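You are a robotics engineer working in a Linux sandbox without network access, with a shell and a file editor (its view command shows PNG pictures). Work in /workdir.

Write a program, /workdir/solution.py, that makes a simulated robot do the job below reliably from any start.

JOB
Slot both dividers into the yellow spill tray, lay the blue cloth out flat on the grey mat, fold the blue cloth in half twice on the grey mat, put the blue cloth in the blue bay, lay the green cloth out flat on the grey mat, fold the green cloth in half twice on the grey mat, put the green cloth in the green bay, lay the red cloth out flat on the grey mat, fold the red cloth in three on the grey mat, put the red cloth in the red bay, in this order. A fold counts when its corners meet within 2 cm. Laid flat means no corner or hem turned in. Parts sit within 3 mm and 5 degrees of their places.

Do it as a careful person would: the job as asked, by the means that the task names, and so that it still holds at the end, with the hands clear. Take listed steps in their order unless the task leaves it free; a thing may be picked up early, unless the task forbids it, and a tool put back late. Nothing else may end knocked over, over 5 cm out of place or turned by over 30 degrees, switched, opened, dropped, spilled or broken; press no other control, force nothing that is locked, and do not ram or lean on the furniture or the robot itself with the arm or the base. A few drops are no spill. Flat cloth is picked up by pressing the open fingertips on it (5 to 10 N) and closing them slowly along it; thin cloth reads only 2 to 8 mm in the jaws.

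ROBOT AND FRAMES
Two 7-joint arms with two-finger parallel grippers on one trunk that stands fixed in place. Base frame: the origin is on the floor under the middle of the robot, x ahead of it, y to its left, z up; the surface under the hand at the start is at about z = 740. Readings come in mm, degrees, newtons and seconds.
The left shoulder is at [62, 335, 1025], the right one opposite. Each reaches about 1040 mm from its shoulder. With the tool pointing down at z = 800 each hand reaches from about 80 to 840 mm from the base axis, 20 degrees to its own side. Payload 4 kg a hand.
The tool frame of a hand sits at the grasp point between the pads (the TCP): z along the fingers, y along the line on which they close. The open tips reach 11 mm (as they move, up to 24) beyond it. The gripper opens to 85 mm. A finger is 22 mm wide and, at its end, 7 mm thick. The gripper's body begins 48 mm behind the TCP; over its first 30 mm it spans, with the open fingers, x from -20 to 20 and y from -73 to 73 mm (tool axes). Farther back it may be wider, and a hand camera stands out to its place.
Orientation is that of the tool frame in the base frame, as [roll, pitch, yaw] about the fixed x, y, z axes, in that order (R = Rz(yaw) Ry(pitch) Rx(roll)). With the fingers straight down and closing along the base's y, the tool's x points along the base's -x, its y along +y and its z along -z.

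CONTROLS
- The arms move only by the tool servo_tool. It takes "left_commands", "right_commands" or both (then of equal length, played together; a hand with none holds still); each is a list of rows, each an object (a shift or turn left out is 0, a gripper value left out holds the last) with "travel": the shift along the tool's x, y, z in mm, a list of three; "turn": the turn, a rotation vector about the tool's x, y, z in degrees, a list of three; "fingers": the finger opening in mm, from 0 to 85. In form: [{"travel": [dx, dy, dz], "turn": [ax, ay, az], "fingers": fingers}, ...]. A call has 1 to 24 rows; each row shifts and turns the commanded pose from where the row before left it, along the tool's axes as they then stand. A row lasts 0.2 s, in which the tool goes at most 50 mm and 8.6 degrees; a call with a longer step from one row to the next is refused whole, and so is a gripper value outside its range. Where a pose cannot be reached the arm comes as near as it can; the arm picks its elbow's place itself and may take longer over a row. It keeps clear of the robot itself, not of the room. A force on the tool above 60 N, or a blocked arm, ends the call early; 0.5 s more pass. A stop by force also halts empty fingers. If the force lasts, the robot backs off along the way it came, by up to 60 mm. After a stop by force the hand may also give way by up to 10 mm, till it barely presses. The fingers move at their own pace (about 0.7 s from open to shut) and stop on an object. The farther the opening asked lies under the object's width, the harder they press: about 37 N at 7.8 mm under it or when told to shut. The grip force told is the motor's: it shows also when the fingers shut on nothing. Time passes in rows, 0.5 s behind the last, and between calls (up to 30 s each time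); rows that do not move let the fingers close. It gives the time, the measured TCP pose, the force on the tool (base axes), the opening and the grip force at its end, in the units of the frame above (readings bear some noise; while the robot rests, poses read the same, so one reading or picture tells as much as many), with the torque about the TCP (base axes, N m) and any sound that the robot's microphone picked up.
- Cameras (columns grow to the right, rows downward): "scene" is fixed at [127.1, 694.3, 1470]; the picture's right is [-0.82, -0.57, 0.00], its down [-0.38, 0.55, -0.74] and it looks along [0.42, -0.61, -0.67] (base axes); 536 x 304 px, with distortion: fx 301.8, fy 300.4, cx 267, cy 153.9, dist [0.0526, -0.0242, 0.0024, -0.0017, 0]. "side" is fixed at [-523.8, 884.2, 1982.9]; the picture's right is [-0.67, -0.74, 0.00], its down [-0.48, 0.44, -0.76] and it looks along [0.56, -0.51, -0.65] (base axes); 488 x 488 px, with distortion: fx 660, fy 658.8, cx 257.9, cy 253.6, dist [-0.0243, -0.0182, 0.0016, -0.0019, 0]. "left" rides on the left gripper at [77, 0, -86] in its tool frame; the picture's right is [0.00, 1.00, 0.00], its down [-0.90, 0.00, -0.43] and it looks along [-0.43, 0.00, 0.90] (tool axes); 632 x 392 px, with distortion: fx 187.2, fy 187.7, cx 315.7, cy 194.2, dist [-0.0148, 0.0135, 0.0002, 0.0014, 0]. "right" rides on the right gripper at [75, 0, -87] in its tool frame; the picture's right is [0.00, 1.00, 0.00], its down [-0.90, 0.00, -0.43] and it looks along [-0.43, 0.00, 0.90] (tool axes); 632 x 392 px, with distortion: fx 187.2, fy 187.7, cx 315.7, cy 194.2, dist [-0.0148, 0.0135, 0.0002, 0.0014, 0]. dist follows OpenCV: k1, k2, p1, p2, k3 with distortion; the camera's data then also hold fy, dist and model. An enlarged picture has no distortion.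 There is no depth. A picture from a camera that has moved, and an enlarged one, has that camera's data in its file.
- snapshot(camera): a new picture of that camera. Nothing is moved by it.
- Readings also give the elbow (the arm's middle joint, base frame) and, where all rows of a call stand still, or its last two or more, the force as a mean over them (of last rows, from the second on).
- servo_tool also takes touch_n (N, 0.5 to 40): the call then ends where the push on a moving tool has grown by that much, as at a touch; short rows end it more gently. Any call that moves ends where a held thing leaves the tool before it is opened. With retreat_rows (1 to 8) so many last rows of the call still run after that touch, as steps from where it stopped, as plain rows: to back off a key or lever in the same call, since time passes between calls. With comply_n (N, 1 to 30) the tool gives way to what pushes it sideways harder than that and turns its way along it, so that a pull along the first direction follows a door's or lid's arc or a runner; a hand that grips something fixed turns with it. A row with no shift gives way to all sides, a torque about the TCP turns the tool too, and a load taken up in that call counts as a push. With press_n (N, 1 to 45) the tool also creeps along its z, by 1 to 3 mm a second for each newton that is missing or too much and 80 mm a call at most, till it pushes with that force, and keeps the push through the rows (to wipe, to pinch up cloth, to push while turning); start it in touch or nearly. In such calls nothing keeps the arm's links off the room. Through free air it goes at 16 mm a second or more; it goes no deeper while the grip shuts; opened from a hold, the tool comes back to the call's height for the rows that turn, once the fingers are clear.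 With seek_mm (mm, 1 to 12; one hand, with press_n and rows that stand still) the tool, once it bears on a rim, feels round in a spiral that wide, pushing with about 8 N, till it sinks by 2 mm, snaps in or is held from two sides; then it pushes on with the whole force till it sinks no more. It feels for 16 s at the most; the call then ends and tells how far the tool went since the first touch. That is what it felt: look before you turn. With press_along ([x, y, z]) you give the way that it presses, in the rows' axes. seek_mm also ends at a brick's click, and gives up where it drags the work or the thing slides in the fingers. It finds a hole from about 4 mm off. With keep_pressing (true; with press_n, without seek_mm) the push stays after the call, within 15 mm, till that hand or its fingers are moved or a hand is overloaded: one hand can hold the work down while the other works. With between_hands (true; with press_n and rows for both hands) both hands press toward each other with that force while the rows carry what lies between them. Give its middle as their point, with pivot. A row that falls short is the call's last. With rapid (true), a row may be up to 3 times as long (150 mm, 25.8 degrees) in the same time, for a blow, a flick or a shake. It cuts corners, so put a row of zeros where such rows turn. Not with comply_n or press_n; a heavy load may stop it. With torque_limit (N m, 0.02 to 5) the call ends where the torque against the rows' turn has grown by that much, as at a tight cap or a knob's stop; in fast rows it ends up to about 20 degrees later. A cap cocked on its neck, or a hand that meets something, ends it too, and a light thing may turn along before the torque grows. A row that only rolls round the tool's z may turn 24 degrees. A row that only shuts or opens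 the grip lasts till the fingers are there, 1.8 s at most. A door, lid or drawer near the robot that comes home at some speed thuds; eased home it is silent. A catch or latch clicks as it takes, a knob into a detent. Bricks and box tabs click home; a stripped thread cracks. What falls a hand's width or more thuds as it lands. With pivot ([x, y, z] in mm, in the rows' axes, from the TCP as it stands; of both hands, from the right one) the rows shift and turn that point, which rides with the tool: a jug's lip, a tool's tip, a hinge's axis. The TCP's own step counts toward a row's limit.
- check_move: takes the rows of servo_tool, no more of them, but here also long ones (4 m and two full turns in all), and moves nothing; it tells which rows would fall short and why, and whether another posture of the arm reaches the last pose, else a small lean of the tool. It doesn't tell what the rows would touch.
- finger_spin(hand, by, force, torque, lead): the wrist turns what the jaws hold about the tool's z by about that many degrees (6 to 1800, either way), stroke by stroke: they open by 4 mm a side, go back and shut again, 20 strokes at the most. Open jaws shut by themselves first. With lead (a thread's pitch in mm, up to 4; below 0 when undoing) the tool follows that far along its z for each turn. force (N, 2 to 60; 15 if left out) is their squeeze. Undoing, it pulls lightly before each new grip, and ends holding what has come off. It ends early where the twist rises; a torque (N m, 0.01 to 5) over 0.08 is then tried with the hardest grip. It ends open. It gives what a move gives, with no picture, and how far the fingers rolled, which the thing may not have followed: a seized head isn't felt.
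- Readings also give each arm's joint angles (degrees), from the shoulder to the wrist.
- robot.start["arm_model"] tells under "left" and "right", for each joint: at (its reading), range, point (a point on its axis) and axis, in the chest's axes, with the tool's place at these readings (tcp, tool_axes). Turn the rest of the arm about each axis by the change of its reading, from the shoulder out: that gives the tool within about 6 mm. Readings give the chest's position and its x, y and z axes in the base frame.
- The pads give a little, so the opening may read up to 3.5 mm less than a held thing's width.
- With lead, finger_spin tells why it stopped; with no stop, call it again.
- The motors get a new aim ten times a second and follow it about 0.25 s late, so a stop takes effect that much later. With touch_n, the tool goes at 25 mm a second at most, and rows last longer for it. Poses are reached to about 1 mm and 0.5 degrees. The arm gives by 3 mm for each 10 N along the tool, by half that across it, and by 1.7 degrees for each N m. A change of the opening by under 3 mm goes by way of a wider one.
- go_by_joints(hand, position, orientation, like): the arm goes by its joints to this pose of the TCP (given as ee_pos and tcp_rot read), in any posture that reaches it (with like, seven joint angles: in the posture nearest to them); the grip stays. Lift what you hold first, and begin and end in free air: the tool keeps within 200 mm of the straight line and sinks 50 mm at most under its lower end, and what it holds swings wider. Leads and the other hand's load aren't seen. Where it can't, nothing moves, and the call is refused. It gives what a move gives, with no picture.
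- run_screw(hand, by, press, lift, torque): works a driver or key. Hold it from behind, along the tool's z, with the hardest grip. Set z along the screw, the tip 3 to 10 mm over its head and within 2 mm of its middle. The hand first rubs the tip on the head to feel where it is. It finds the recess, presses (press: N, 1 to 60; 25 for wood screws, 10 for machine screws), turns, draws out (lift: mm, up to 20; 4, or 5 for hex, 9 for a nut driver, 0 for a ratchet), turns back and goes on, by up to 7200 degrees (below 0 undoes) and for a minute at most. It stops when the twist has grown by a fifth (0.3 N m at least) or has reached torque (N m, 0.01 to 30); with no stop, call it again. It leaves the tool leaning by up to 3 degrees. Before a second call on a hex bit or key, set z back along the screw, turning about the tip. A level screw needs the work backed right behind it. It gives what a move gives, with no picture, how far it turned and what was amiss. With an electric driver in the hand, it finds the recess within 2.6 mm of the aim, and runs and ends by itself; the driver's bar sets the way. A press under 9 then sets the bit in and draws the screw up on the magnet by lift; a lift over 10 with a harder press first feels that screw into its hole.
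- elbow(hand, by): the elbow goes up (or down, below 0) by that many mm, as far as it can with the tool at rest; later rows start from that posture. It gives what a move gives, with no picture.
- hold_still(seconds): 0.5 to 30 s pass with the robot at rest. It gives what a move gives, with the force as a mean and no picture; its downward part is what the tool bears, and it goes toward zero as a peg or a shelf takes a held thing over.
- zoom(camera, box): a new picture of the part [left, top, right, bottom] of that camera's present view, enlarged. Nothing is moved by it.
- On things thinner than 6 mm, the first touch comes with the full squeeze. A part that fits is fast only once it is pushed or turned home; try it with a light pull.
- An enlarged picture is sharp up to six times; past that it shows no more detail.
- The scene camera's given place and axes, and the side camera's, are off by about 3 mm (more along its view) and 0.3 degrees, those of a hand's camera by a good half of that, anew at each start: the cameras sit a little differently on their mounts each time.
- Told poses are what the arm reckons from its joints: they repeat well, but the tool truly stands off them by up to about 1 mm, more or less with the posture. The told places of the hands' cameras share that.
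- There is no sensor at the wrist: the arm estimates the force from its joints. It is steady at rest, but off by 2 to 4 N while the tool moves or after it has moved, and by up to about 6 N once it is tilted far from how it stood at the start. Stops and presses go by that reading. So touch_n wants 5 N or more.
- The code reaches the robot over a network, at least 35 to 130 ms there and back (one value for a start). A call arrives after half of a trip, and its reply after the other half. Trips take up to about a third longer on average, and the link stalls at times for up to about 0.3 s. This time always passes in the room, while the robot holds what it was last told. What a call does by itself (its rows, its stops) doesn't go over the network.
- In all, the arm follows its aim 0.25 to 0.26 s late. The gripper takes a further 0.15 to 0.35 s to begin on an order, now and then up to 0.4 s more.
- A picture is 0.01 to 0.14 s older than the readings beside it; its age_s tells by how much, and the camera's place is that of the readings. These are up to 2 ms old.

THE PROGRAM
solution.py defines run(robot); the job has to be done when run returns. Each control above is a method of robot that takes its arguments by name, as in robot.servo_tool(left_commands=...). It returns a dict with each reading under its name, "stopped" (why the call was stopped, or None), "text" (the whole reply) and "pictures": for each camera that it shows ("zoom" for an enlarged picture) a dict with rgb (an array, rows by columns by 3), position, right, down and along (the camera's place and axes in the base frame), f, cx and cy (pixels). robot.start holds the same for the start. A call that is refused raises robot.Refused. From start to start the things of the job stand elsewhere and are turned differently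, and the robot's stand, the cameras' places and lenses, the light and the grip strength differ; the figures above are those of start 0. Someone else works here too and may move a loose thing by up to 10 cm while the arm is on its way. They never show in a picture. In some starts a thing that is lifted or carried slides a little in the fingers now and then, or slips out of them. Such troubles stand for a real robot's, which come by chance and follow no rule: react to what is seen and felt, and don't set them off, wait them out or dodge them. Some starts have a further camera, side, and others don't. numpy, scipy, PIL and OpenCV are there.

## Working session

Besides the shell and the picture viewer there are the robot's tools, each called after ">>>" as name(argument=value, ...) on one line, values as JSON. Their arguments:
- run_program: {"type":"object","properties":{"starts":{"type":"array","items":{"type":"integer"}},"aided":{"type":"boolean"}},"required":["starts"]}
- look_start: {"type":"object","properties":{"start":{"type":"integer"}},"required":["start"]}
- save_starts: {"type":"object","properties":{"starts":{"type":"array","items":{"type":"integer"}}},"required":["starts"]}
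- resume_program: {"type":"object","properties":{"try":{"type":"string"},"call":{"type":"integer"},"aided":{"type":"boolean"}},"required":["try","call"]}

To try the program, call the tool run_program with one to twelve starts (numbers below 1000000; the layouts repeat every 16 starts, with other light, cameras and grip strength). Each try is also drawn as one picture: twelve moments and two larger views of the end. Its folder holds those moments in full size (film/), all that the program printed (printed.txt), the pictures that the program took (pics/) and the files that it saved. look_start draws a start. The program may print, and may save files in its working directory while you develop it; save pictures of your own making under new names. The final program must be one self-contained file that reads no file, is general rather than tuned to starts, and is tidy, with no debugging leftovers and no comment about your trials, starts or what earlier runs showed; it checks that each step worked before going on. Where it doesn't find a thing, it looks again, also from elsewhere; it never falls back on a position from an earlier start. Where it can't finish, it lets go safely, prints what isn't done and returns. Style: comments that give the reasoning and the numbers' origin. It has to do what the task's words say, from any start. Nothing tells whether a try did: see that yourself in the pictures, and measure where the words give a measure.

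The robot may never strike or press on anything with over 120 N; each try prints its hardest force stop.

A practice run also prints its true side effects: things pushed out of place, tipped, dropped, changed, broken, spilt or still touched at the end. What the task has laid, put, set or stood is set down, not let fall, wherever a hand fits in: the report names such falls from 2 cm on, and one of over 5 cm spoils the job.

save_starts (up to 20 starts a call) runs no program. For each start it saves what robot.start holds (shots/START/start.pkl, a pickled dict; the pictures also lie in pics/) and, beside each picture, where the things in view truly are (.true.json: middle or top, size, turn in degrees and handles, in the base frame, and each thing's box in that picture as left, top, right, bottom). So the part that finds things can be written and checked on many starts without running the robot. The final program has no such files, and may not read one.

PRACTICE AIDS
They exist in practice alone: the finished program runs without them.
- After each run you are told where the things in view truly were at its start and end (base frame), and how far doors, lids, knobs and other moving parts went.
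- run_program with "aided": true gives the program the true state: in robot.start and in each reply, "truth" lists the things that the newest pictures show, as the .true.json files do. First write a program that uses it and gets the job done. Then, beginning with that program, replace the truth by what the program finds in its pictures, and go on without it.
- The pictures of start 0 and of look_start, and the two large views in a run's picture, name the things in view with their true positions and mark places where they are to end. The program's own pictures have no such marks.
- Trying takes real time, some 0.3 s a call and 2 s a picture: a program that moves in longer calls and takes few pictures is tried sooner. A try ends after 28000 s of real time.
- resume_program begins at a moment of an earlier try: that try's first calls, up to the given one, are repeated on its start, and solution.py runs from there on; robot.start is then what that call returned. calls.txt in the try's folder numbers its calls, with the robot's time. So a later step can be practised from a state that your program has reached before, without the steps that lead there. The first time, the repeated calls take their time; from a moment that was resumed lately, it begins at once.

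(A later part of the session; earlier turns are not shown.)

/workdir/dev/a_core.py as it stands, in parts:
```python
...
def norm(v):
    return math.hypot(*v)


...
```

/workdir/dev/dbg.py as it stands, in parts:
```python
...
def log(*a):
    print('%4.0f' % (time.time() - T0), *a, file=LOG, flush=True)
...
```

```bash
cd /workdir; cat dev/b_cloth_see.py dev/c_room.py
```

```text
# ---------------------------------------------------------------- seeing cloth

def tints(rgb):
    """Log colour ratios red/green and blue/green, with the cast of the white and grey surfaces taken out."""
    logs = np.log(cv2.GaussianBlur(rgb.astype(np.float32), (0, 0), 0.7) + 6)
    ratios = np.stack([logs[..., 0] - logs[..., 1], logs[..., 2] - logs[..., 1]], -1)
    plain = (np.abs(ratios) < 0.3).all(-1) & (rgb[..., 1] > 60) & (rgb.max(-1) < 250)
    return ratios - (np.median(ratios[plain], axis=0) if plain.sum() > 100 else 0)


def colour_strength(rgb, colour):
    """How strongly each pixel shows the colour: near 0 on table and mat, near 1 on the thing."""
    red, blue = np.moveaxis(tints(rgb), -1, 0)
    if colour == 'blue':
        return np.minimum((blue - red) / 1.1, np.minimum(-red / 0.45, blue / 0.25))
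    if colour == 'green':
        return np.minimum(-red / 0.6, -blue / 0.35)
    if colour == 'red':
        return np.minimum(red / 0.85, (red + 2 * blue) / 0.6)
    return np.minimum(-blue / 0.8, (red + 0.3) / 0.3) * (red < -blue)


def resample(points, spacing):
    closed = np.vstack([points, points[:1]])
    run = vec(0, np.cumsum(np.linalg.norm(np.diff(closed, axis=0), axis=1)))
    at = np.linspace(0, run[-1], max(int(run[-1] / spacing), 8), endpoint=False)
    return np.stack([np.interp(at, run, closed[:, k]) for k in (0, 1)], -1)


def fit_line(points):
    """Middle, direction (first point to last) and greatest deviation of the best line."""
    middle = points.mean(0)
    direction = np.linalg.svd(points - middle, full_matrices=False)[2][0]
    direction = direction * np.sign(direction @ (points[-1] - points[0]) + 1e-9)
    return middle, direction, np.abs((points - middle) @ normal(direction)).max()


def crossing(p, u, q, v):
    return p + u * ((q - p) @ normal(v)) / (u @ normal(v) + 1e-12)


class Shape:
    """A cloth's outline on the table: points 1 mm apart, counter-clockwise seen from above."""

    def __init__(self, plan, mask, mat):
        self.plan, self.mask = plan, mask
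        contour = max(cv2.findContours(mask.astype(np.uint8), cv2.RETR_EXTERNAL, cv2.CHAIN_APPROX_NONE)[0], key=len)
        points = ndimage.gaussian_filter1d(plan.to_mm(contour[:, 0]), 1.2, axis=0, mode='wrap')
        area = cv2.contourArea(points.astype(np.float32), True)
        self.outline = resample(points if area > 0 else points[::-1], 1.)
        self.area = abs(area)
        self.centre = plan.xy[mask].mean(0)
        tangent = np.roll(self.outline, -6, 0) - np.roll(self.outline, 6, 0)
        self.inward = np.stack([-tangent[:, 1], tangent[:, 0]], -1) / (np.linalg.norm(tangent, axis=1)[:, None] + 1e-9)
        self.shadow = self._shadow(mat)
        self.whole = plan.seen[ndimage.binary_dilation(mask, iterations=3)].all()
        self.corners = self._corners()
        self.quad = self._quad()
        self.sides = np.linalg.norm(np.roll(self.quad, -1, 0) - self.quad, axis=1)
        self.missing = np.linalg.norm(self.outline - self.quad[:, None], axis=2).min(1)

    def brightness(self, grid):
        return sample(self.plan.pic, np.dstack([grid, np.full(grid.shape[:2], self.plan.z)]))[0].astype(float).sum(-1) + 1

    def _shadow(self, mat):
        """How much darker the ground is just beside the outline than 15 mm out. A single layer
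        lying flat casts next to no shadow; a fold stands some mm high and does."""
        off_mat = (np.abs(self.plan.xy - mat[:2]) - MAT / 2).max(-1)
        grey = self.plan.rgb.astype(float).sum(-1) + 1
        free = self.plan.seen & (ndimage.distance_transform_edt(~self.mask) * self.plan.cell > 12)
        inside, outside = (grey[free & (np.abs(off_mat - d) < 4)] for d in (-9, 9))
        darker = np.median(inside) / np.median(outside) if min(len(inside), len(outside)) > 200 else 1.
        grid = self.outline[:, None] - vec(2.5, 3.5, 4.5, 14, 16, 18)[:, None] * self.inward[:, None]
        off_mat = (np.abs(grid - mat[:2]) - MAT / 2).max(-1)
        grey = self.brightness(grid) / np.where(off_mat < 0, darker, 1)
        shadow = 1 - grey[:, :3].mean(1) / np.median(grey[:, 3:], axis=1)
        # At the mat's border the ground's own brightness is in doubt.
        shadow[(np.abs(off_mat[:, [1, 4]]) < 4).any(1)] = 0.04
        return ndimage.median_filter(shadow, 21, mode='wrap')

    def span(self, index, start, end):
        return np.arange(index + start, index + end, np.sign(end - start)) % len(self.outline)

    def bend(self, reach):
        before, after = self.outline - np.roll(self.outline, reach, 0), np.roll(self.outline, -reach, 0) - self.outline
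        return np.degrees(np.arctan2(before[:, 0] * after[:, 1] - before[:, 1] * after[:, 0], (before * after).sum(1)))

    def _corners(self):
        """The outline's convex corners. The cloth's own are sharp right angles that cast no shadow;
        where a fold meets a hem, one side has a shadow or the angle is another."""
        bend = self.bend(8)
        turning = bend + self.bend(4)
        found = []
        for i in np.flatnonzero((turning == ndimage.maximum_filter1d(turning, 21, mode='wrap')) & (bend > 28)):
            (p, u, _), (q, v, _) = (fit_line(self.outline[self.span(i, 3 * w, 22 * w)]) for w in (-1, 1))
            tip = crossing(p, u, q, v)
            if norm(tip - self.outline[i]) > 12:
                tip = self.outline[i]
            angle = np.degrees(np.arccos(np.clip(u @ v, -1, 1)))
            blunt = np.linalg.norm(self.outline[self.span(i, -6, 7)] - tip, axis=1).min()
            shadow = max(self.shadow[(i + 17 * w) % len(bend)] for w in (-1, 1))
            hems = {}
            for w in (-1, 1):
                way = self.span(i, 12 * w, 330 * w)
                ends = (np.abs(bend[way]) > 24) | (self.shadow[way] > 0.16)
                hems[w] = 12 + int(np.argmax(ends) if ends.any() else len(way))
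            doubt = max(abs(angle - 91) / 12, shadow / 0.1, blunt / 2.5, 22 / min(hems.values()))
            found.append(dict(index=i, tip=tip, sides={-1: u, 1: v}, angle=angle, hems=hems, doubt=doubt))
        return found

    def straights(self):
        """The nearly straight stretches of the outline, as (first index, length, the inner angles at both ends)."""
        count, found = len(self.outline), []
        for start, end in itertools.permutations([c['index'] for c in self.corners], 2):
            length = (end - start) % count
            if 130 < length < count / 2:
                _, direction, bow = fit_line(self.outline[self.span(start, 12, length - 12)])
                beyond = (self.outline[(start - 45) % count] - self.outline[start], self.outline[(end + 45) % count] - self.outline[end])
                if bow < 9 and norm(self.outline[end] - self.outline[start]) > length - 14:
                    found.append((start, length, [abs(wrap(heading(v) - heading(w * direction))) for v, w in zip(beyond, (1, -1))]))
        return found

    def _quad(self):
        """The four-sided figure that the middle parts of the outline's sides span, counter-clockwise."""
        quad = cv2.boxPoints(cv2.minAreaRect(self.outline.astype(np.float32))).astype(float)
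        quad = quad if cv2.contourArea(quad.astype(np.float32), True) > 0 else quad[::-1]
        lines = []
        for a, b in zip(quad, np.roll(quad, -1, 0)):
            run, depth = (self.outline - a) @ unit(b - a) / norm(b - a), (self.outline - a) @ normal(unit(b - a))
            points = self.outline[(np.abs(run - 0.5) < 0.38) & (depth < 30) & (self.inward @ normal(unit(b - a)) > 0.7)]
            if len(points) < 20:
                return quad
            line = cv2.fitLine(points.astype(np.float32), cv2.DIST_HUBER, 1., 0.01, 0.01)[:, 0].astype(float)
            lines.append((line[2:], line[:2]))
        return np.array([crossing(*lines[k - 1], *lines[k]) for k in range(4)])

    def edge(self, direction):
        """The quad's corners, beginning with the two of the side that faces this way."""
        return np.roll(self.quad, -int(np.argmax((self.quad + np.roll(self.quad, -1, 0)) @ direction)), 0)

    def nearest(self, point):
        return self.outline[np.linalg.norm(self.outline - point, axis=1).argmin()]

    def tips(self, direction):
        """Like edge, but the outline's own outermost points toward those corners."""
        a, b, c, d = self.edge(direction)
        u, v = unit(b + c - a - d), unit(c + d - a - b)
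        return [self.outline[(self.outline @ way).argmax()] for way in (-u - v, u - v, u + v, v - u)]

    def roughness(self, direction):
        """The greatest contrast of fine detail on the top, leaving out the rims and the hem that faces this way."""
        a, b, c, d = self.edge(direction)
        u = np.linspace(12 / norm(b - a), 1 - 12 / norm(b - a), 100)[:, None, None]
        v = np.linspace(38 / norm(d - a), 1 - 22 / norm(d - a), 80)[:, None]
        light = ndimage.gaussian_filter(np.log(self.brightness((a + u * (b - a)) * (1 - v) + (d + u * (c - d)) * v)), 1)
        return np.percentile(np.abs(light - ndimage.gaussian_filter(light, 6)), 99.5)

    def middle_of_edge(self, direction):
        """The middle of the outline's side that faces this way, and its counter-clockwise direction."""
        a, b = self.edge(direction)[:2]
        middle, e = (a + b) / 2, unit(b - a)
        run, depth = (self.outline - middle) @ e, (self.outline - middle) @ normal(e)
        near = (np.abs(run) < 38) & (np.abs(depth) < 30)
        return middle + normal(e) * (np.median(depth[near]) if near.any() else 0), e

    def extent(self, direction):
        """How far the outline spans along the side that faces this way, and square to it."""
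        a, b = self.edge(direction)[:2]
        return np.ptp(self.outline @ np.column_stack([unit(b - a), normal(unit(b - a))]), axis=0)


def find_cloth(pic, colour, centre, mat, keep_out=None):
    """The largest patch of the colour round the centre, or None. keep_out masks places by their xy."""
    plan = Plan(pic, centre[:2] - 300, centre[:2] + 300, centre[2], 0.5)
    mask = (plan.map(colour_strength(pic['rgb'], colour)) > 0.42) & plan.seen
    if keep_out is not None:
        mask &= ~keep_out(plan.xy)
    mask = cv2.morphologyEx(mask.astype(np.uint8), cv2.MORPH_CLOSE, np.ones((5, 5)))
    labels, count = ndimage.label(ndimage.binary_fill_holes(mask))
    if not count:
        return None
    sizes = np.bincount(labels.ravel())[1:] * plan.cell ** 2
    # Even a tight heap covers a tenth of the cloth's area.
    return Shape(plan, labels == sizes.argmax() + 1, mat) if sizes.max() > 6000 else None


# ---------------------------------------------------------------- the workplace

class Room:
    """Where the mat, the tray and its bays are, and how the hands go about above them."""

    def __init__(self, rig):
        self.rig = rig
        self.mat = self.tray = None
        self.labels = {}

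    # -- going about

    def park(self, hand):
        """Beside the mat, out of the other hand's way and view."""
        middle = 0 if self.mat is None else self.mat[1]
        return vec(420, middle + (340 if hand == 'left' else -380), TABLE + 220), hand_down(0)

    def posture(self, hand, pose):
        """The arm's posture at a pose in easy reach, or None; also if the hand's knuckles or camera would touch the tray."""
        parts = pose[0] + np.array([[0, 58, -58], [0, -58, -58], [100, 0, -95]]) @ pose[1].T
        if (self.over_tray(parts[:, :2], 14) & (parts[:, 2] < RIM + 20)).any():
            return None
        return self.rig.chain[hand].posture(*pose)

    def travel(self, poses, fingers=None):
        """Go to the poses through free air; a hand with none is parked."""
        rig = self.rig
        poses = {h: poses.get(h) or self.park(h) for h in HANDS}
        ways = {h: [pose] for h, pose in poses.items()}
        # From a straight or overturned wrist, the elbow would swing far out on the way.
        for h in HANDS:
            if rig.reply[h + '_joint angles'][5] < 8:
                rig.move({h: (vec(rig.pos(h)[:2], max(rig.pos(h)[2], TABLE + 180)), None)})
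                rig.reset_posture(h, *self.park(h))
        # Hands that are close together part before they turn, and turn before they come together.
        for end in ({h: (rig.pos(h), rig.rot(h)) for h in HANDS}, poses):
            between = (end['left'][0] - end['right'][0])[:2]
            if norm(between) < 200:
                for h, side in zip(HANDS, (1, -1)):
                    pos, rot = end[h]
                    places = [pos + vec(side * (a * unit(between) + b * Y), 20) for a, b in ((50, 50), (25, 70), (0, 70), (0, 0))]
                    ways[h].insert(-1, (next((p for p in places if rig.reaches(h, p, rot)), pos), rot))
        return rig.move(ways, fingers=fingers)

    def present(self, hand, pose):
        """Bring the hand's camera to a view. The elbows wander as the arms work, and are put back up here."""
        poses = {h: pose if h == hand else self.park(h) for h in HANDS}
        self.travel(poses)
        for h in HANDS:
            if abs(self.rig.reply[h + '_joint angles'][2]) > 25:
                self.rig.reset_posture(h, *poses[h])

    def approach(self, poses, fingers):
        """Come down on the poses from above. Tells whether the hands got there."""
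        rig = self.rig
        self.travel({h: (vec(pos[:2], max(pos[2], TABLE + 96)), rot) for h, (pos, rot) in poses.items()}, fingers)
        if any(norm((rig.pos(h) - pos)[:2]) > 8 for h, (pos, _) in poses.items()):
            return False
        rig.move(poses)
        return all(norm((rig.pos(h) - pos)[:2]) < 8 for h, (pos, _) in poses.items())

    # -- looking about

    def search(self, spot, near):
        """What spot(picture) finds in the wide views over the table, beginning at `near`; one by one."""
        views = [vec(x, y) for x in (420, 600, 790) for y in (-250, 230)]
        for point in [vec(near)] + sorted(views, key=lambda p: norm(p - near)):
            hand = 'left' if point[1] > -60 else 'right'
            try:
                self.present(hand, self.rig.view_pose(hand, vec(point, TABLE), 450, 0))
            except Trouble:
                continue
            found = spot(self.rig.wide_view(hand))
            if found is not None:
                yield found

    def view_mat(self, place, side):
        self.present('left', self.rig.view_pose('left', vec(place[:2], MAT_TOP), 400, side))
        return spot_mat(self.rig.close_up('left', ring(place, 215, MAT_TOP)))

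    def find_mat(self):
        """Two opposite views give the mat's true place, and so the error of the camera that is to measure the cloths."""
        rig = self.rig
        for place in self.search(spot_mat, vec(self.tray[0], self.tray[1] + TRAY[1])):
            first, second = (self.view_mat(place, rig.outward('left', place) + side) for side in (-90, 90))
            if first is not None and second is not None and norm(first - second) < 20:
                self.mat = (first + second)[:2] / 2
                rig.trim['left'] = rig.rot('left').T @ (vec(self.mat, MAT_TOP) - second)
                return
        raise Trouble('the mat is not to be seen')

    def view_tray(self, place, side):
        """A picture of the whole tray from above, and the tray's place by it (None if it isn't there)."""
        rig = self.rig
        self.present('right', rig.view_pose('right', vec(place[:2], RIM), 360, side))
        pic = rig.close_up('right', block(place, vec(TRAY + 24, 0), RIM))
        guess = spot_tray(pic)
        place, share = fit_tray(pic, place if guess is None else guess)
        return pic, place[:3] if share > 0.7 else None

    def find_tray(self):
        """The camera sits a mm or two off its told place, which cancels between two opposite views.
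        Returns the last picture and the tray's place as that shows it."""
        known = [] if self.tray is None else [self.tray]
        for place in itertools.chain(known, self.search(spot_tray, known[0][:2] if known else vec(450, -250))):
            first = self.view_tray(place, -90)[1]
            if first is not None:
                pic, second = self.view_tray(first, 90)
                if second is not None and norm(first - second) < 12:
                    self.tray = (first + second) / 2
                    return pic, second
        raise Trouble('the tray is not to be seen')

    def read_labels(self, pic, seen):
        """Each bay has a label of its colour in its middle."""
        plan = Plan(pic, seen[:2] - TRAY / 2, seen[:2] + TRAY / 2, FLOOR, 1.)
        for colour in CLOTHS:
            points = largest_patch(plan, ndimage.binary_fill_holes(plan.map(colour_strength(pic['rgb'], colour)) > 0.42), 1000)
            if points is None:
                raise Trouble('the %s bay is not to be seen' % colour)
            self.labels[colour] = (points.mean(0) - seen[:2]) @ turn_about(UP, seen[2])[:2, :2]

    def in_tray(self, offset, tray=None):
        tray = self.tray if tray is None else tray
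        return tray[:2] + turn_about(UP, tray[2])[:2, :2] @ offset

    def over_tray(self, xy, margin=4):
        return (np.abs((xy - self.tray[:2]) @ turn_about(UP, self.tray[2])[:2, :2]) < TRAY / 2 + margin).all(-1)

    def survey(self):
        for h in HANDS:
            self.rig.reset_posture(h, *self.park(h))
        self.read_labels(*self.find_tray())
        self.find_mat()
```

```bash
cd /workdir; cat dev/xroom.py dev/xlib.py dev/x28.py dev/x16.py dev/dbg.py dev/f2.py dev/ops.py dev/show.py
```

```text
def state(c, shape=None):
    K = tc(c); log('STATE', TRUTH[c + ' cloth']['lies_open'], TRUTH[c + ' cloth']['top_z'], 'edges', np.linalg.norm(K - np.roll(K, 1, 0), axis=1).round(), 'diag', round(norm(K[0] - K[2])), round(norm(K[1] - K[3])), K.astype(int).tolist())
    if shape: log('SEEN', round(shape.area), shape.sides.round(), shape.missing.round(), shape.quad.round().astype(int).tolist(), 'EXT', shape.extent(X).round())
def op(s):
    TAG[0] = s; log('OP', s)
def make_rig(robot):
    dev_start(robot)
    if robot.start['time_s'] < 0.5: return Rig(robot)
    class S: pass
    s = S(); s.start = pickle.load(open('/workdir/shots/%d/start.pkl' % int(re.findall(r'start(\d+)', os.getcwd())[-1]), 'rb'))
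    rig = Rig(s); rig.robot, rig.reply = robot, robot.start
    for f in glob.glob('/workdir/shots/%d/pics/*.true.json' % int(re.findall(r'start(\d+)', os.getcwd())[-1])):
        for t in json.load(open(f))['things']: TRUTH.setdefault(t['name'], t)
    return rig
def variant():
    n = 0
    while True:
        try: os.close(os.open('/tmp/var%d' % n, os.O_CREAT | os.O_EXCL)); return n
        except FileExistsError: n += 1

SIZES = CLOTHS
def hook(cls, name, before=None, after=None):
    f = getattr(cls, name)
    def g(self, *a, **k):
        if before: before(self, *a, **k)
        r = f(self, *a, **k)
        if after: after(self, r, *a, **k)
        return r
    setattr(cls, name, g)
hook(Cloth, 'look', after=lambda s, r, *a, **k: state(s.colour, r))
hook(Cloth, 'plan', after=lambda s, r, *a: log('PLAN', r and [(h, round(np.degrees(np.arccos(min(-p[0][1][2, 2], 1))))) for h, (g, p) in r[0].items()], r and [round(np.degrees(np.arccos(min(-p[-1][1][2, 2], 1)))) for h, (g, p) in r[0].items()]))
hook(Cloth, 'lay', before=lambda s, g, d, hem: op('lay%d%s%s' % (d, 'W' if hem else '', 'T' if g[0].width == 34 else '')))
hook(Cloth, 'drag_out', before=lambda s, *a: op('single'))
hook(Cloth, 'drape', before=lambda s, ch: op('foldA' if len(ch) > 1 else 'foldB'))
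hook(Cloth, 'turn_over', before=lambda s, *a: op('foldC'))
hook(Cloth, 'deliver', before=lambda s, *a: op('stow'))
hook(Cloth, 'seen_in_bay', after=lambda s, r: (state(s.colour, r), log('BAY', (tc(s.colour)[:, :2] - TRUTH[s.colour + ' bay']['top'][:2]).astype(int).tolist(), true('spill tray'))))
hook(Cloth, 'carry', after=lambda s, r, jobs, *a: intool(s.rig, s.colour, list(jobs)))

def peek(rig, name, point=None, radius=150, hands=()):
    """dev pictures: scene zoom round a point, and zooms of the fingertips"""
    old = TAG[0]; TAG[0] = name
    if point is not None:
        cam = SCENE[0]; uv = project(cam, np.vstack([ring(point, radius, point[2] - 40), ring(point, radius * .6, point[2] + 60)]))
        c = (uv.min(0) + uv.max(0)) / 2; hh = max(np.ptp(uv[:, 1]) / 2, np.ptp(uv[:, 0]) / 2 / 1.76); half = vec(hh * 1.76, hh)
        c = np.clip(c, half, vec(cam['rgb'].shape[1::-1]) - half)
        rig.call('zoom', camera='scene', box=np.round(vec(c - half, c + half)).astype(int).tolist())
    for h in hands:
        p = rig.pos(h) + 20 * rig.rot(h)[:, 2]
        rig.close_up(h, np.array([p + 55 * s * a for s in (1, -1) for a in rig.rot(h).T[:2]]))
    TAG[0] = old
SCENE = [None]
_mk = make_rig
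def make_rig(robot):
    rig = _mk(robot)
    st = robot.start if robot.start['time_s'] < 0.5 else pickle.load(open('/workdir/shots/%d/start.pkl' % (int(re.findall(r'start(\d+)', os.getcwd())[-1])), 'rb'))
    SCENE[0] = st['pictures']['scene']
    return rig

def profile(rig, room, point, toward, hand='left', radius=75, elev=22, dist=190, tag='prof'):
    """dev: low view looking along the heading `toward`; fingers below the view"""
    for el in (elev, elev + 8, elev + 16, elev + 24):
        d = vec(np.cos(np.radians(el)) * along(toward), -np.sin(np.radians(el)))
        for up in (0, 10, 20):
            rot = hand_down(toward + 180, 90 - el - 25 + up, toward) if up < 100 else None
            pos = point - dist * d - rot @ rig.mount[hand]['position']
            if rig.reaches(hand, pos, rot) and pos[2] > 775:
                rig.move({hand: [(pos + 80 * UP, rot), (pos, rot)]}, fingers=85)
                old = TAG[0]; TAG[0] = tag
                rig.close_up(hand, np.array([point + s * vec(radius * normal(along(toward)), 15) for s in (1, -1)])); TAG[0] = old
                rig.move({hand: (pos + 100 * UP, None)})
                return
    log('no profile')
def side_pose(rig, hand, point, toward, el=28, dist=300):
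    for e in (el, el + 8, el + 16, el + 24):
        d = vec(np.cos(np.radians(e)) * along(toward), -np.sin(np.radians(e)))
        for up in (5, -5, -15):
            for flip in (0, 180):
                rot = hand_down(toward + flip, 90 - e + (up if flip == 0 else -25 - up), toward)
                pos = point - dist * d - rot @ rig.mount[hand]['position']
                if rig.reaches(hand, pos, rot) and pos[2] > 790: return pos, rot
    raise Trouble('no side pose')
def shot(rig, hand, point, radius, tag):
    old = TAG[0]; TAG[0] = tag
    rig.close_up(hand, np.vstack([ring(point, radius, 741), point + 60 * UP])); TAG[0] = old

CUR = ['blue']
_call2 = Rig.call
def call3(self, control, **kw):
    r = _call2(self, control, **kw)
    if control == 'servo_tool' and CUR[0] and CUR[0] + ' cloth' in TRUTH: log('   K', tc(CUR[0]).astype(int).tolist())
    return r
Rig.call = call3
def profiles(rig, room, s, views, tag):
    """dev: low views of the lying cloth from the left/right"""
    for hand, toward in views:
        pts = s.outline; edge = pts[(pts @ along(toward)).argmin()]
        point = vec(s.centre + along(toward) * ((edge - s.centre) @ along(toward)), 748)
        try: pose = side_pose(rig, hand, point, toward, el=22, dist=280)
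        except Trouble: continue
        room.travel({hand: (pose[0] + 60 * UP, pose[1])}, {hand: 85}); rig.move({hand: pose})
        old = TAG[0]; TAG[0] = tag; r = np.ptp(pts @ normal(along(toward))) / 2 + 8
        rig.close_up(hand, np.array([point + k * vec(r * normal(along(toward)), 15) for k in (1, -1)])); TAG[0] = old
        rig.move({hand: (pose[0] + 100 * UP, None)})
PEEK = ['fold[234]', (1, -5, -2)]
def _pk(s, r, jobs, *a):
    pass
    if re.match(PEEK[0], TAG[0]) and len(a) > 1 and a[1] in PEEK[1]: peek(s.rig, 'ph%d' % a[1], hands=list(jobs))
hook(Cloth, 'carry', after=_pk)
hook(Cloth, 'stretch', after=lambda s, r, jobs, most: log('STRETCH', round(r), round(most), [round(norm(s.rig.force(h))) for h in jobs]))
hook(Cloth, 'pinch', after=lambda s, r, jobs, *a: log('PINCH', [s.rig.gap(h) for h in jobs] if r else 'miss', [round(np.linalg.norm(K0[0][:, :2] - g.point, axis=1).min()) for g, _ in jobs.values()], [int(np.linalg.norm(K0[0][:, :2] - g.point, axis=1).argmin()) for g, _ in jobs.values()]), before=lambda s, jobs, *a: K0.__setitem__(0, tc(s.colour)))
K0 = [None]; LIMIT = [1e9]
def _lim(s, *a):
    if s.rig.reply['time_s'] > LIMIT[0]: raise Trouble('time')
hook(Cloth, 'offers', before=_lim)
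hook(Cloth, 'plan', before=lambda s, *a: K0.append(time.process_time()), after=lambda s, *a: (time.process_time() - K0[-1] > 1) and log('SLOWPLAN', time.process_time() - K0[-1]))

hook(Cloth, 'carry', before=lambda s, jobs, *a: (len(a) == 2 and a[1] in (-4, -1) and a[0] > 20 or a == (25, 7, 11)) and log('REGRIP', [s.rig.gap(h) for h in jobs]))
hook(Cloth, 'work_jaws', after=lambda s, r, jobs, *a: log('GAPS', [s.rig.gap(h) for h in jobs]))
hook(Cloth, 'withdraw', before=lambda s, jobs, *a: log('ENDGAP', [s.rig.gap(h) for h in jobs]))
PEEK[0] = 'none'
hook(Cloth, 'is_quartered', after=lambda s, r, sh: log('QUART', r, sh.extent(X), round(sh.area / sh.extent(X).prod(), 2), round(sh.roughness(Y), 3)))
hook(Cloth, 'fits', after=lambda s, r, sh, side, *a: log('FITS', r, sh.extent(side), round(sh.area / sh.extent(side).prod(), 2)))
hook(Cloth, 'smooth_corner', before=lambda s, sh, c: op('smooth%d' % norm(sh.nearest(c) - c)))
def grasp_pose(rig, h, xy, closing, z, prefer=None):
    out = rig.outward(h, xy)
    prefer = out if prefer is None else prefer
    side = prefer + wrap(closing + 90 - prefer, 180)
    for lean in (0, 6, 12, 18, 24, 30):
        rot = hand_down(side, lean, out)
        pos = vec(xy, z) - 24 * rot[:, 2]
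        if rig.reaches(h, pos, rot): return pos, rot
    raise Trouble('reach')
def pinch(rig, spec, width=40, force=7, prefer={}, z=741, lean=None):
    G = {h: grasp_pose(rig, h, xy, c, z, prefer.get(h)) for h, (xy, c) in spec.items()}
    if lean:
        G = {h: (p + 24 * r[:, 2] - 24 * (tipped(*lean) @ r)[:, 2] + [0, 0, 11 * np.sin(np.radians(abs(lean[0])))], tipped(*lean) @ r) for h, (p, r) in G.items()}
    rig.move({h: [(vec(p[:2], max(830, min(rig.pos(h)[2], 880))), r), (p + [0, 0, 2], r)] for h, (p, r) in G.items()}, fingers=width)
    rig.set_fingers(spec, *[width] * 6, press_n=force)
    rig.play({h: [{'fingers': 0., 'travel': [0, 0, .01]}] + [{'travel': [0, 0, .01]}] * 4 for h in spec}, press_n=force)
def look(rig, c, X, half=190, h='left'):
    o = 'right' if h == 'left' else 'left'
    rig.move({h: rig.view_pose(h, X, 400, 0), o: (vec(X[0], X[1] - 280 * (1 if o == 'right' else -1), 930), hand_down(0))}, fingers=85)
    p = rig.close_up(h, ring(X, half, 741)); K = tc(c); log(c, K.tolist(), TRUTH[c + ' cloth']['lies_open'], TRUTH[c + ' cloth']['top_z'], 'edges', np.linalg.norm(K - np.roll(K, 1, 0), axis=1))
    return p
def intool(rig, c, hs):
    K = tc(c)
    log('   corner in tool', *['%s %s' % (h, rig.rot(h).T @ (K[np.argmin(np.linalg.norm(K - rig.pos(h), axis=1))] - rig.pos(h))) for h in hs])
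def startno(): return int(re.findall(r'\d+', os.getcwd())[-1])
def quick_room(rig, reset=True):
    room = Room(rig); room.mat = vec(TRUTH['grey mat']['top'][:2]); room.tray = vec(room.mat + (30, -350), 0)
    room.labels = {'blue': vec(-85, 67), 'green': vec(85, 67), 'red': vec(0, -83)}
    for h in HANDS * reset: rig.reset_posture(h, *room.park(h))
    return room
Cloth.open_out = lambda *a: None
_drag = Cloth.drag_out
Cloth.drag_out = lambda s, g: None if TAG[0] == 'foldC' else _drag(s, g)
def once(rig, room, c, limit):
    op('begin ' + c); C = Cloth(rig, room, c); CUR[0] = c; C.place = vec(TRUTH[c + ' cloth']['centre'][:2]); LIMIT[0] = limit
    try:
        s = (C.fold_in_three if c == 'red' else C.fold_in_four)(C.lay_flat())
    except Trouble as e: log('!! TROUBLE', e); s = None
    if s is None and c != 'blue': return
    if s is None: s = C.look(); op('clear')
    C.deliver((C.lower_in if c == 'red' else C.slide_in)(s)); C.seen_in_bay()
def run(robot):
    rig = make_rig(robot); room = quick_room(rig); CUR[0] = None; n = startno()
    P['scrape'] = n % 3 > 0
    once(rig, room, 'blue', 100)
    once(rig, room, ('green', 'red')[n % 2], 330)
def run(robot):
    rig = make_rig(robot); room = Room(rig); CUR[0] = None
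    try:
        op('survey'); room.survey(); log('DIV trim', rig.trim['left'])
        for d in dividers(rig, room): d.slot_in()
        log('DIV DONE')
    except Trouble as e: log('DIV TROUBLE', e); print(e); return
    for c in CLOTHS:
        if rig.reply['time_s'] > 800: break
        op('begin ' + c); C = Cloth(rig, room, c); CUR[0] = c
        try: C.put_away()
        except Trouble as e: log('!! TROUBLE', e); print(e); break
    room.travel({})

# ======== DEV ONLY
import pickle, time, os, re, traceback, glob, json
np.set_printoptions(precision=1, suppress=True, linewidth=200)
TRUTH = {}; T0 = time.time(); NPIC = [0]; TAG = ['']
LOG = open('log.txt', 'w')
def log(*a):
    print('%4.0f' % (time.time() - T0), *a, file=LOG, flush=True)
_call = Rig.call
def call(self, control, **kw):
    r = _call(self, control, **kw)
    self.n = getattr(self, 'n', 0) + 1
    for t in r.get('truth') or []: TRUTH[t['name']] = t
    ex = [l for l in r['text'].split('\n') if not l.startswith(('left_', 'right_', 'chest', 'time_s', 'taken', 'stops so')) and 'joints allow' not in l and 'of its own' not in l and 'hardest press' not in l]
    if control in ('zoom', 'snapshot'):
        pic = list(r['pictures'].values())[0]
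        pickle.dump(dict(pic=pic, truth=r.get('truth'), tag=TAG[0], reply={k: v for k, v in self.reply.items() if k not in ('pictures', 'text', 'truth')}), open('p%03d.pkl' % self.n, 'wb'))
        log('#%d' % self.n, control, kw['camera'], TAG[0])
    else:
        hs = [h for h in HANDS if h + '_commands' in kw or kw.get('hand') == h]
        log('#%d' % self.n, 't=%.1f' % r['time_s'], {k: v for k, v in kw.items() if 'commands' not in k and k not in ('position', 'orientation', 'like')} or '', *['%s p=%s F=%s gap=%s q=%s' % (h[0].upper(), self.pos(h), self.force(h), self.gap(h), np.round(r[h + '_joint angles']).astype(int)) for h in hs], ('!! ' + ' | '.join(ex)) if ex else '')
    return r
Rig.call = call
def dev_start(robot):
    if 'arm_model' not in robot.start:
        log('resumed', list(robot.start))
    for t in robot.start.get('truth') or []: TRUTH[t['name']] = t
    log(os.getcwd())
def tc(c): return np.array(TRUTH[c + ' cloth']['own_corners'], float)
import sys,re,json,numpy as np
# page corners (lower, upper of the original layers) relative to the base's mean, after each phase of the second fold
for d in sys.argv[1:]:
    B=open(d+'/log.txt').read().split(' OP ')[1:]
    for i,blk in enumerate(B):
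        if not blk.startswith('foldC') or 'PINCH [' not in blk: continue
        calls=re.findall(r'#\d+ t=\S+ (.*)\n *\d+ +K (\[.*)',blk); K=[np.array(json.loads(k),float) for _,k in calls]
        D=np.sort(np.linalg.norm(K[0][:,None]-K[0],axis=2)[np.triu_indices(4,1)])
        if D[1]>60: continue
        o=np.argsort(K[0][:,1]); page,base=o[:2],o[2:]; b=K[0][base].mean(0); p0=K[0][page].mean(0)
        f=lambda k,b=b:'%3d,%3d,%2d'%(*(k[page].mean(0)-b)[:2],k[page][:,2].max()-741)
        ip=max(j for j,(c,_) in enumerate(calls) if "{'press_n': 7.0}" in c); kp=[j for j,(c,_) in enumerate(calls) if 'keep_pressing' in c]
        if len(kp)<2: continue
        out=[d[-7:].replace('start',''),re.findall(r'PINCH (\[.*?\])',blk)[-1].ljust(11),'len %d'%np.linalg.norm(b-p0),'pinch %3d'%(K[ip][page].mean(0)-p0)[1],'| turned',f(K[kp[0]-5]),'| near',f(K[kp[0]]),'| back',f(K[kp[1]-3]),'| swept',f(K[kp[1]-1]),'| end',f(K[-1]),'base %d,%d'%tuple((K[-1][base].mean(0)-b)[:2])]
        for nb in B[i+1:i+3]:
            if nb.startswith('stow') and 'STATE' in nb:
                k=np.array(json.loads(re.findall(r'STATE .*(\[\[.*\]\])',nb)[0]),float); out+=['| bay',f(k,k[base].mean(0))]
        print(*out)
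import sys,re,json,numpy as np
# one line per start, one field per operation
for d in sys.argv[1:]:
    t=open(d+'/log.txt').read(); print('\n==',d.split('/')[-1],re.findall(r't=([\d.]+)',t)[-1:],end=' ')
    for blk in t.split(' OP ')[1:]:
        name=blk.split('\n')[0]
        if name.startswith(('survey','locate','take','gauge','insert')): continue
        plan=re.findall(r'PLAN (.*)',blk)
        if plan and plan[-1]=="None" and not name.startswith(('fold','stow')) and 'STATE' not in blk: continue
        sq=lambda x: re.sub(r'[\[\] ]','',x)
        gaps=[sq(g)+('@'+sq(k)+':'+sq(dd) if name.startswith(('lay','single')) else '') for g,dd,k in re.findall(r'PINCH (miss|\[.*?\]) (\[.*?\]) (\[.*?\])',blk)]+['s'+x for x in re.findall(r'STRETCH (\d+)',blk)]+['r'+sq(x) for x in re.findall(r'REGRIP (.*)',blk)]
        st=re.findall(r'STATE (\S+) (\S+) .*(\[\[.*\]\])',blk); seen=re.findall(r'SEEN (\d+) (\[.*?\]) (\[.*?\]).*EXT (\[.*?\])',blk)
        pl=''.join(h[0].upper()+n for h,n in re.findall(r"'(\w+)', (\d+)",plan[-1])) or 'NOPLAN' if plan else ''
        out=[name,pl,*gaps,'>']; nums=lambda x: re.sub(r'[\[\].]','',x).split()
        if st:
            K=np.array(json.loads(st[0][2])); out+=[st[0][0]]
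            D=np.sort(np.linalg.norm(K[:,None,:2]-K[:,:2],axis=2)[np.triu_indices(4,1)]).round().astype(int); D3=np.sort(np.linalg.norm(K[:,None]-K,axis=2)[np.triu_indices(4,1)]).round().astype(int)
            if float(st[0][0])>.9 or name.startswith(('fold','stow')): out+=['z',*(K[:,2]-741)]
            if name.startswith(('fold','stow')): out+=['d',*(D[:4] if D[-1]>150 else [D[-1],'3d',D3[-1]])]
            if seen and float(st[0][0])>.85: out+=['|',*nums(seen[0][1]),'m',*nums(seen[0][2])]
            elif seen and name.startswith(('fold','stow')): out+=['| e',*nums(seen[0][3])]
        print('\n  ' if not name.startswith('begin') else '',*out,*['!'+re.sub(r'stopped in row \d+ |the ','',x)[:40] for x in re.findall(r'!! (.*)',blk) if 'held thing' not in x and 'as much as' not in x and 'hardest' not in x],end=';')
print()
import sys,pickle,glob,os; sys.path.insert(0,'/workdir/dev')
from a_core import *
# usage: show.py cols size files...   (map view: far = up, left = left)
cols,size=int(sys.argv[1]),int(sys.argv[2]); ims=[]
for f in sys.argv[3:]:
    D=pickle.load(open(f,'rb')); p=D['pic']
    if os.environ.get('RAW'):
        im=p['rgb'][...,::-1].copy()
        if p['down'][2]>.7: im=im[::-1,::-1].copy()
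        im=cv2.resize(im,(size,size*392//632),interpolation=cv2.INTER_AREA)
    else:
        H,W=p['rgb'].shape[:2]
        ray=p['along']+p['right']*(W/2-p['cx'])/p['f']+p['down']*(H/2-p['cy'])/p['f']
        t=(741-p['position'][2])/ray[2]; c=p['position']+t*ray; half=float(os.environ.get('HALF',0)) or abs(t)*H/p['f']/2*1.05
        pl=Plan(p,c[:2]-half,c[:2]+half,742,2*half/size)
        im=np.ascontiguousarray((pl.rgb*pl.seen[...,None])[:size,:size].transpose(1,0,2)[::-1,::-1,::-1])
        for t in D.get('truth') or []:
            if 'own_corners' in t:
                for k,X in enumerate(np.array(t['own_corners'],float)):
                    X=p['position']+(X-p['position'])*(742-p['position'][2])/(X[2]-p['position'][2])
                    u=pl.to_px(X); q=(int(size-1-u[1]),int(size-1-u[0]))
                    cv2.circle(im,q,6,(0,255,255),1); cv2.putText(im,str(k),(q[0]+6,q[1]-6),0,.45,(0,255,255),1)
    s=f.split('/')[-2].split('_')[-1][5:]+':'+f.split('/')[-1][1:-4]+' '+str(D.get('tag',''))
    cv2.putText(im,s,(3,14),0,0.45,(0,0,0),3);cv2.putText(im,s,(3,14),0,0.45,(255,255,255),1)
    ims.append(im)
H=max(i.shape[0] for i in ims);W=max(i.shape[1] for i in ims)
m=np.zeros(((len(ims)+cols-1)//cols*H,cols*W,3),np.uint8)
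for k,i in enumerate(ims): m[k//cols*H:k//cols*H+i.shape[0],k%cols*W:k%cols*W+i.shape[1]]=i
cv2.imwrite('/tmp/m.png',m)
```

```bash
cd /workdir; cat > dev/f3.py <<'EOF'
import sys,re,json,numpy as np
# all four corners relative to the base's mean before the second fold: before, end, bay
for d in sys.argv[1:]:
    B=open(d+'/log.txt').read().split(' OP ')[1:]
    for i,blk in enumerate(B):
        if not blk.startswith('foldC') or 'PINCH [' not in blk: continue
        calls=re.findall(r'#\d+ t=\S+ (.*)\n *\d+ +K (\[.*)',blk); K=[np.array(json.loads(k),float) for _,k in calls]
        D=np.sort(np.linalg.norm(K[0][:,None]-K[0],axis=2)[np.triu_indices(4,1)])
        if D[1]>60: continue
        o=np.argsort(K[0][:,1]); page,base=o[:2],o[2:]; b=K[0][base].mean(0)
        page=page[np.argsort(K[0][page,2],kind='stable')]; base=base[np.argsort(K[0][base,2],kind='stable')]
        g=lambda k,idx,b:' '.join('%3d,%3d,%2d'%(*(k[j]-b)[:2],k[j,2]-741) for j in idx)
        dm=lambda k:'d%d'%np.linalg.norm(k[:,None,:2]-k[:,:2],axis=2).max()
        out=[d[-7:].replace('start',''),'pre',g(K[0],base,b),'pg %d,%d'%tuple((K[0][page[1]]-K[0][page[0]])[:2]),'| end',g(K[-1],base,b),'/',g(K[-1],page,b),dm(K[-1]),*re.findall(r'QUART (\w).* (\[.*)',blk)[-1:]]
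        for nb in B[i+1:i+3]:
            if nb.startswith('stow') and 'STATE' in nb:
                k=np.array(json.loads(re.findall(r'STATE .*(\[\[.*\]\])',nb)[0]),float); bb=k[base].mean(0); out+=['| bay',g(k,base,bb),'/',g(k,page,bb),dm(k)]
        print(*out)
EOF
python3 dev/f3.py runs/048_*; ls runs/048_*start13 | head -80 | tr '\n' ' '
```

```text
12 pre  -1, -1, 1   1,  1, 4 pg 1,3 | end  -1, -1, 1   5, -2, 3 /   5, 10, 9   4, 14, 1 d17 ('T', '[133.3 132.6] 0.95 0.034') | bay  -1,  4, 4   1, -4, 5 /  -3,  7,14  -4,  9, 6 d15
12 pre   2,  4, 2  -2, -4,20 pg 3,7 | end   2,  4, 1   3,  7, 5 /   0, 19,10   9, 14, 7 d15 ('F', '[133.4 134.3] 0.94 0.036')
13 pre  -1,  2, 1   1, -2, 2 pg 1,0 | end  -1,  2, 1   2, -3, 2 / -30,-10,41  -1,  9,14 d35 ('F', '[129.5 132. ] 0.93 0.101') | bay   0,  4, 4   0, -4, 5 / -19,  1,35  -4,  6,18 d20
14 pre   1, -2, 7  -1,  2,17 pg -4,2 | end   2, -1, 4   7, -1, 6 /   0, 16, 4   0, 18, 1 d20 ('T', '[132.7 131.5] 0.95 0.036') | bay   0,  1, 7   0, -1, 8 / -10, 10, 8  -7, 16, 5 d18
14 pre   4,  0, 1  -4,  0,20 pg -3,0 | end   4,  1, 1   8,  1, 4 /   6,  8, 5   6, 11, 2 d10 ('T', '[125.7 133.4] 0.95 0.079') | bay  -1,  0, 4   1,  0, 6 /   5,  1, 9   2,  6, 7 d8
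15 pre   0,  3, 1   0, -3, 3 pg -1,1 | end   0,  3, 1   8, -8, 3 /  -2,  2, 6   0, 17, 5 d27 ('T', '[137.7 129.8] 0.92 0.028') | bay  -1,  5, 4   1, -5, 5 / -11,  4,12  -4, 19,13 d25
16 pre   1,  0, 3  -1,  0,12 pg -1,7 | end   1,  0, 1   6,  0, 4 /   7,  8,12   6, 11,11 d12 ('T', '[131.7 131.6] 0.96 0.026') | bay   0, -2, 5   0,  2, 6 /   1,  4,12  -4, 10,19 d13
16 pre   1,  1, 1  -1, -1,16 pg -10,5 | end   1,  1, 1   4,  3, 6 /  -1, 14,10 -11,  6, 8 d16 ('T', '[131.7 132.9] 0.97 0.034') | bay   0, -3, 4   0,  3, 9 /  -5, 16,15 -11,  2,11 d19
17 pre  -1, -1, 1   1,  1, 5 pg 2,3 | end   0, -2, 1  12,-10, 3 /   0,  9,10   1, 18, 7 d30 ('F', '[139.9 137.9] 0.92 0.039') | bay  -8, 11, 4   8,-11, 5 /   0,  1,16  -1, 15,14 d28
18 pre  -3, -3, 9   3,  3,11 pg 0,2 | end   2,  3, 4   9,  4, 7 / -112,-61,14  -7, 18,10 d138 ('F', '[136.1 132.8] 0.9 0.159') | bay  -3,  0, 7   3,  0, 9 / -124,-52,16 -15, 21,18 d137
19 pre  -1, -1, 1   1,  1, 8 pg 0,2 | end  -1, -1, 1   3, -1, 4 /  -2, 38, 9   4, 27, 0 d39 ('F', '[143.1 129.7] 0.94 0.032') | bay  -2,  2, 4   2, -2, 6 /   2, 16,14   3, 23, 5 d25
20 pre  -3,  1, 1   3, -1, 5 pg 16,-5 | end  -3,  2, 1   2,  0, 2 /   4,  8, 8  12,  5, 6 d15 ('F', '[131.8 139. ] 0.92 0.03') | bay  -3,  3, 4   3, -3, 4 /   8,  3,10  14, -2, 8 d18
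21 pre  -1, -1, 1   1,  1, 3 pg 0,3 | end  -1, -1, 1   5, -1, 3 /   5, 18,10   5, 24, 6 d25 ('F', '[137.2 130.6] 0.95 0.029') | bay  -2,  0, 4   2,  0, 5 /   4, 21,11   6, 24, 9 d26
22 pre   1,  1, 1  -1, -1, 6 pg 6,6 | end   1,  1, 1   4, -5, 7 /  -6,  1,18  -1, 11, 1 d16 ('T', '[131.1 131.9] 0.95 0.04') | bay  -2,  7, 4   2, -7,10 /  -5, -9,21  -1,  5, 5 d16
23 pre  -1, -2, 1   1,  2, 3 pg 1,2 | end  -1, -2, 1   5, -2, 3 /   5,  7, 9   1, 12,12 d14 ('T', '[133.2 132.6] 0.96 0.029') | bay  -2, -1, 4   2,  1, 6 /   0,  5,13  -3, 11,17 d12
calls.txt film film.png log.txt p004.pkl p020.pkl p038.pkl p050.pkl p061.pkl p081.pkl p083.pkl p092.pkl p094.pkl p110.pkl p126.pkl p141.pkl p152.pkl p170.pkl p182.pkl pics printed.txt solution.py 
```

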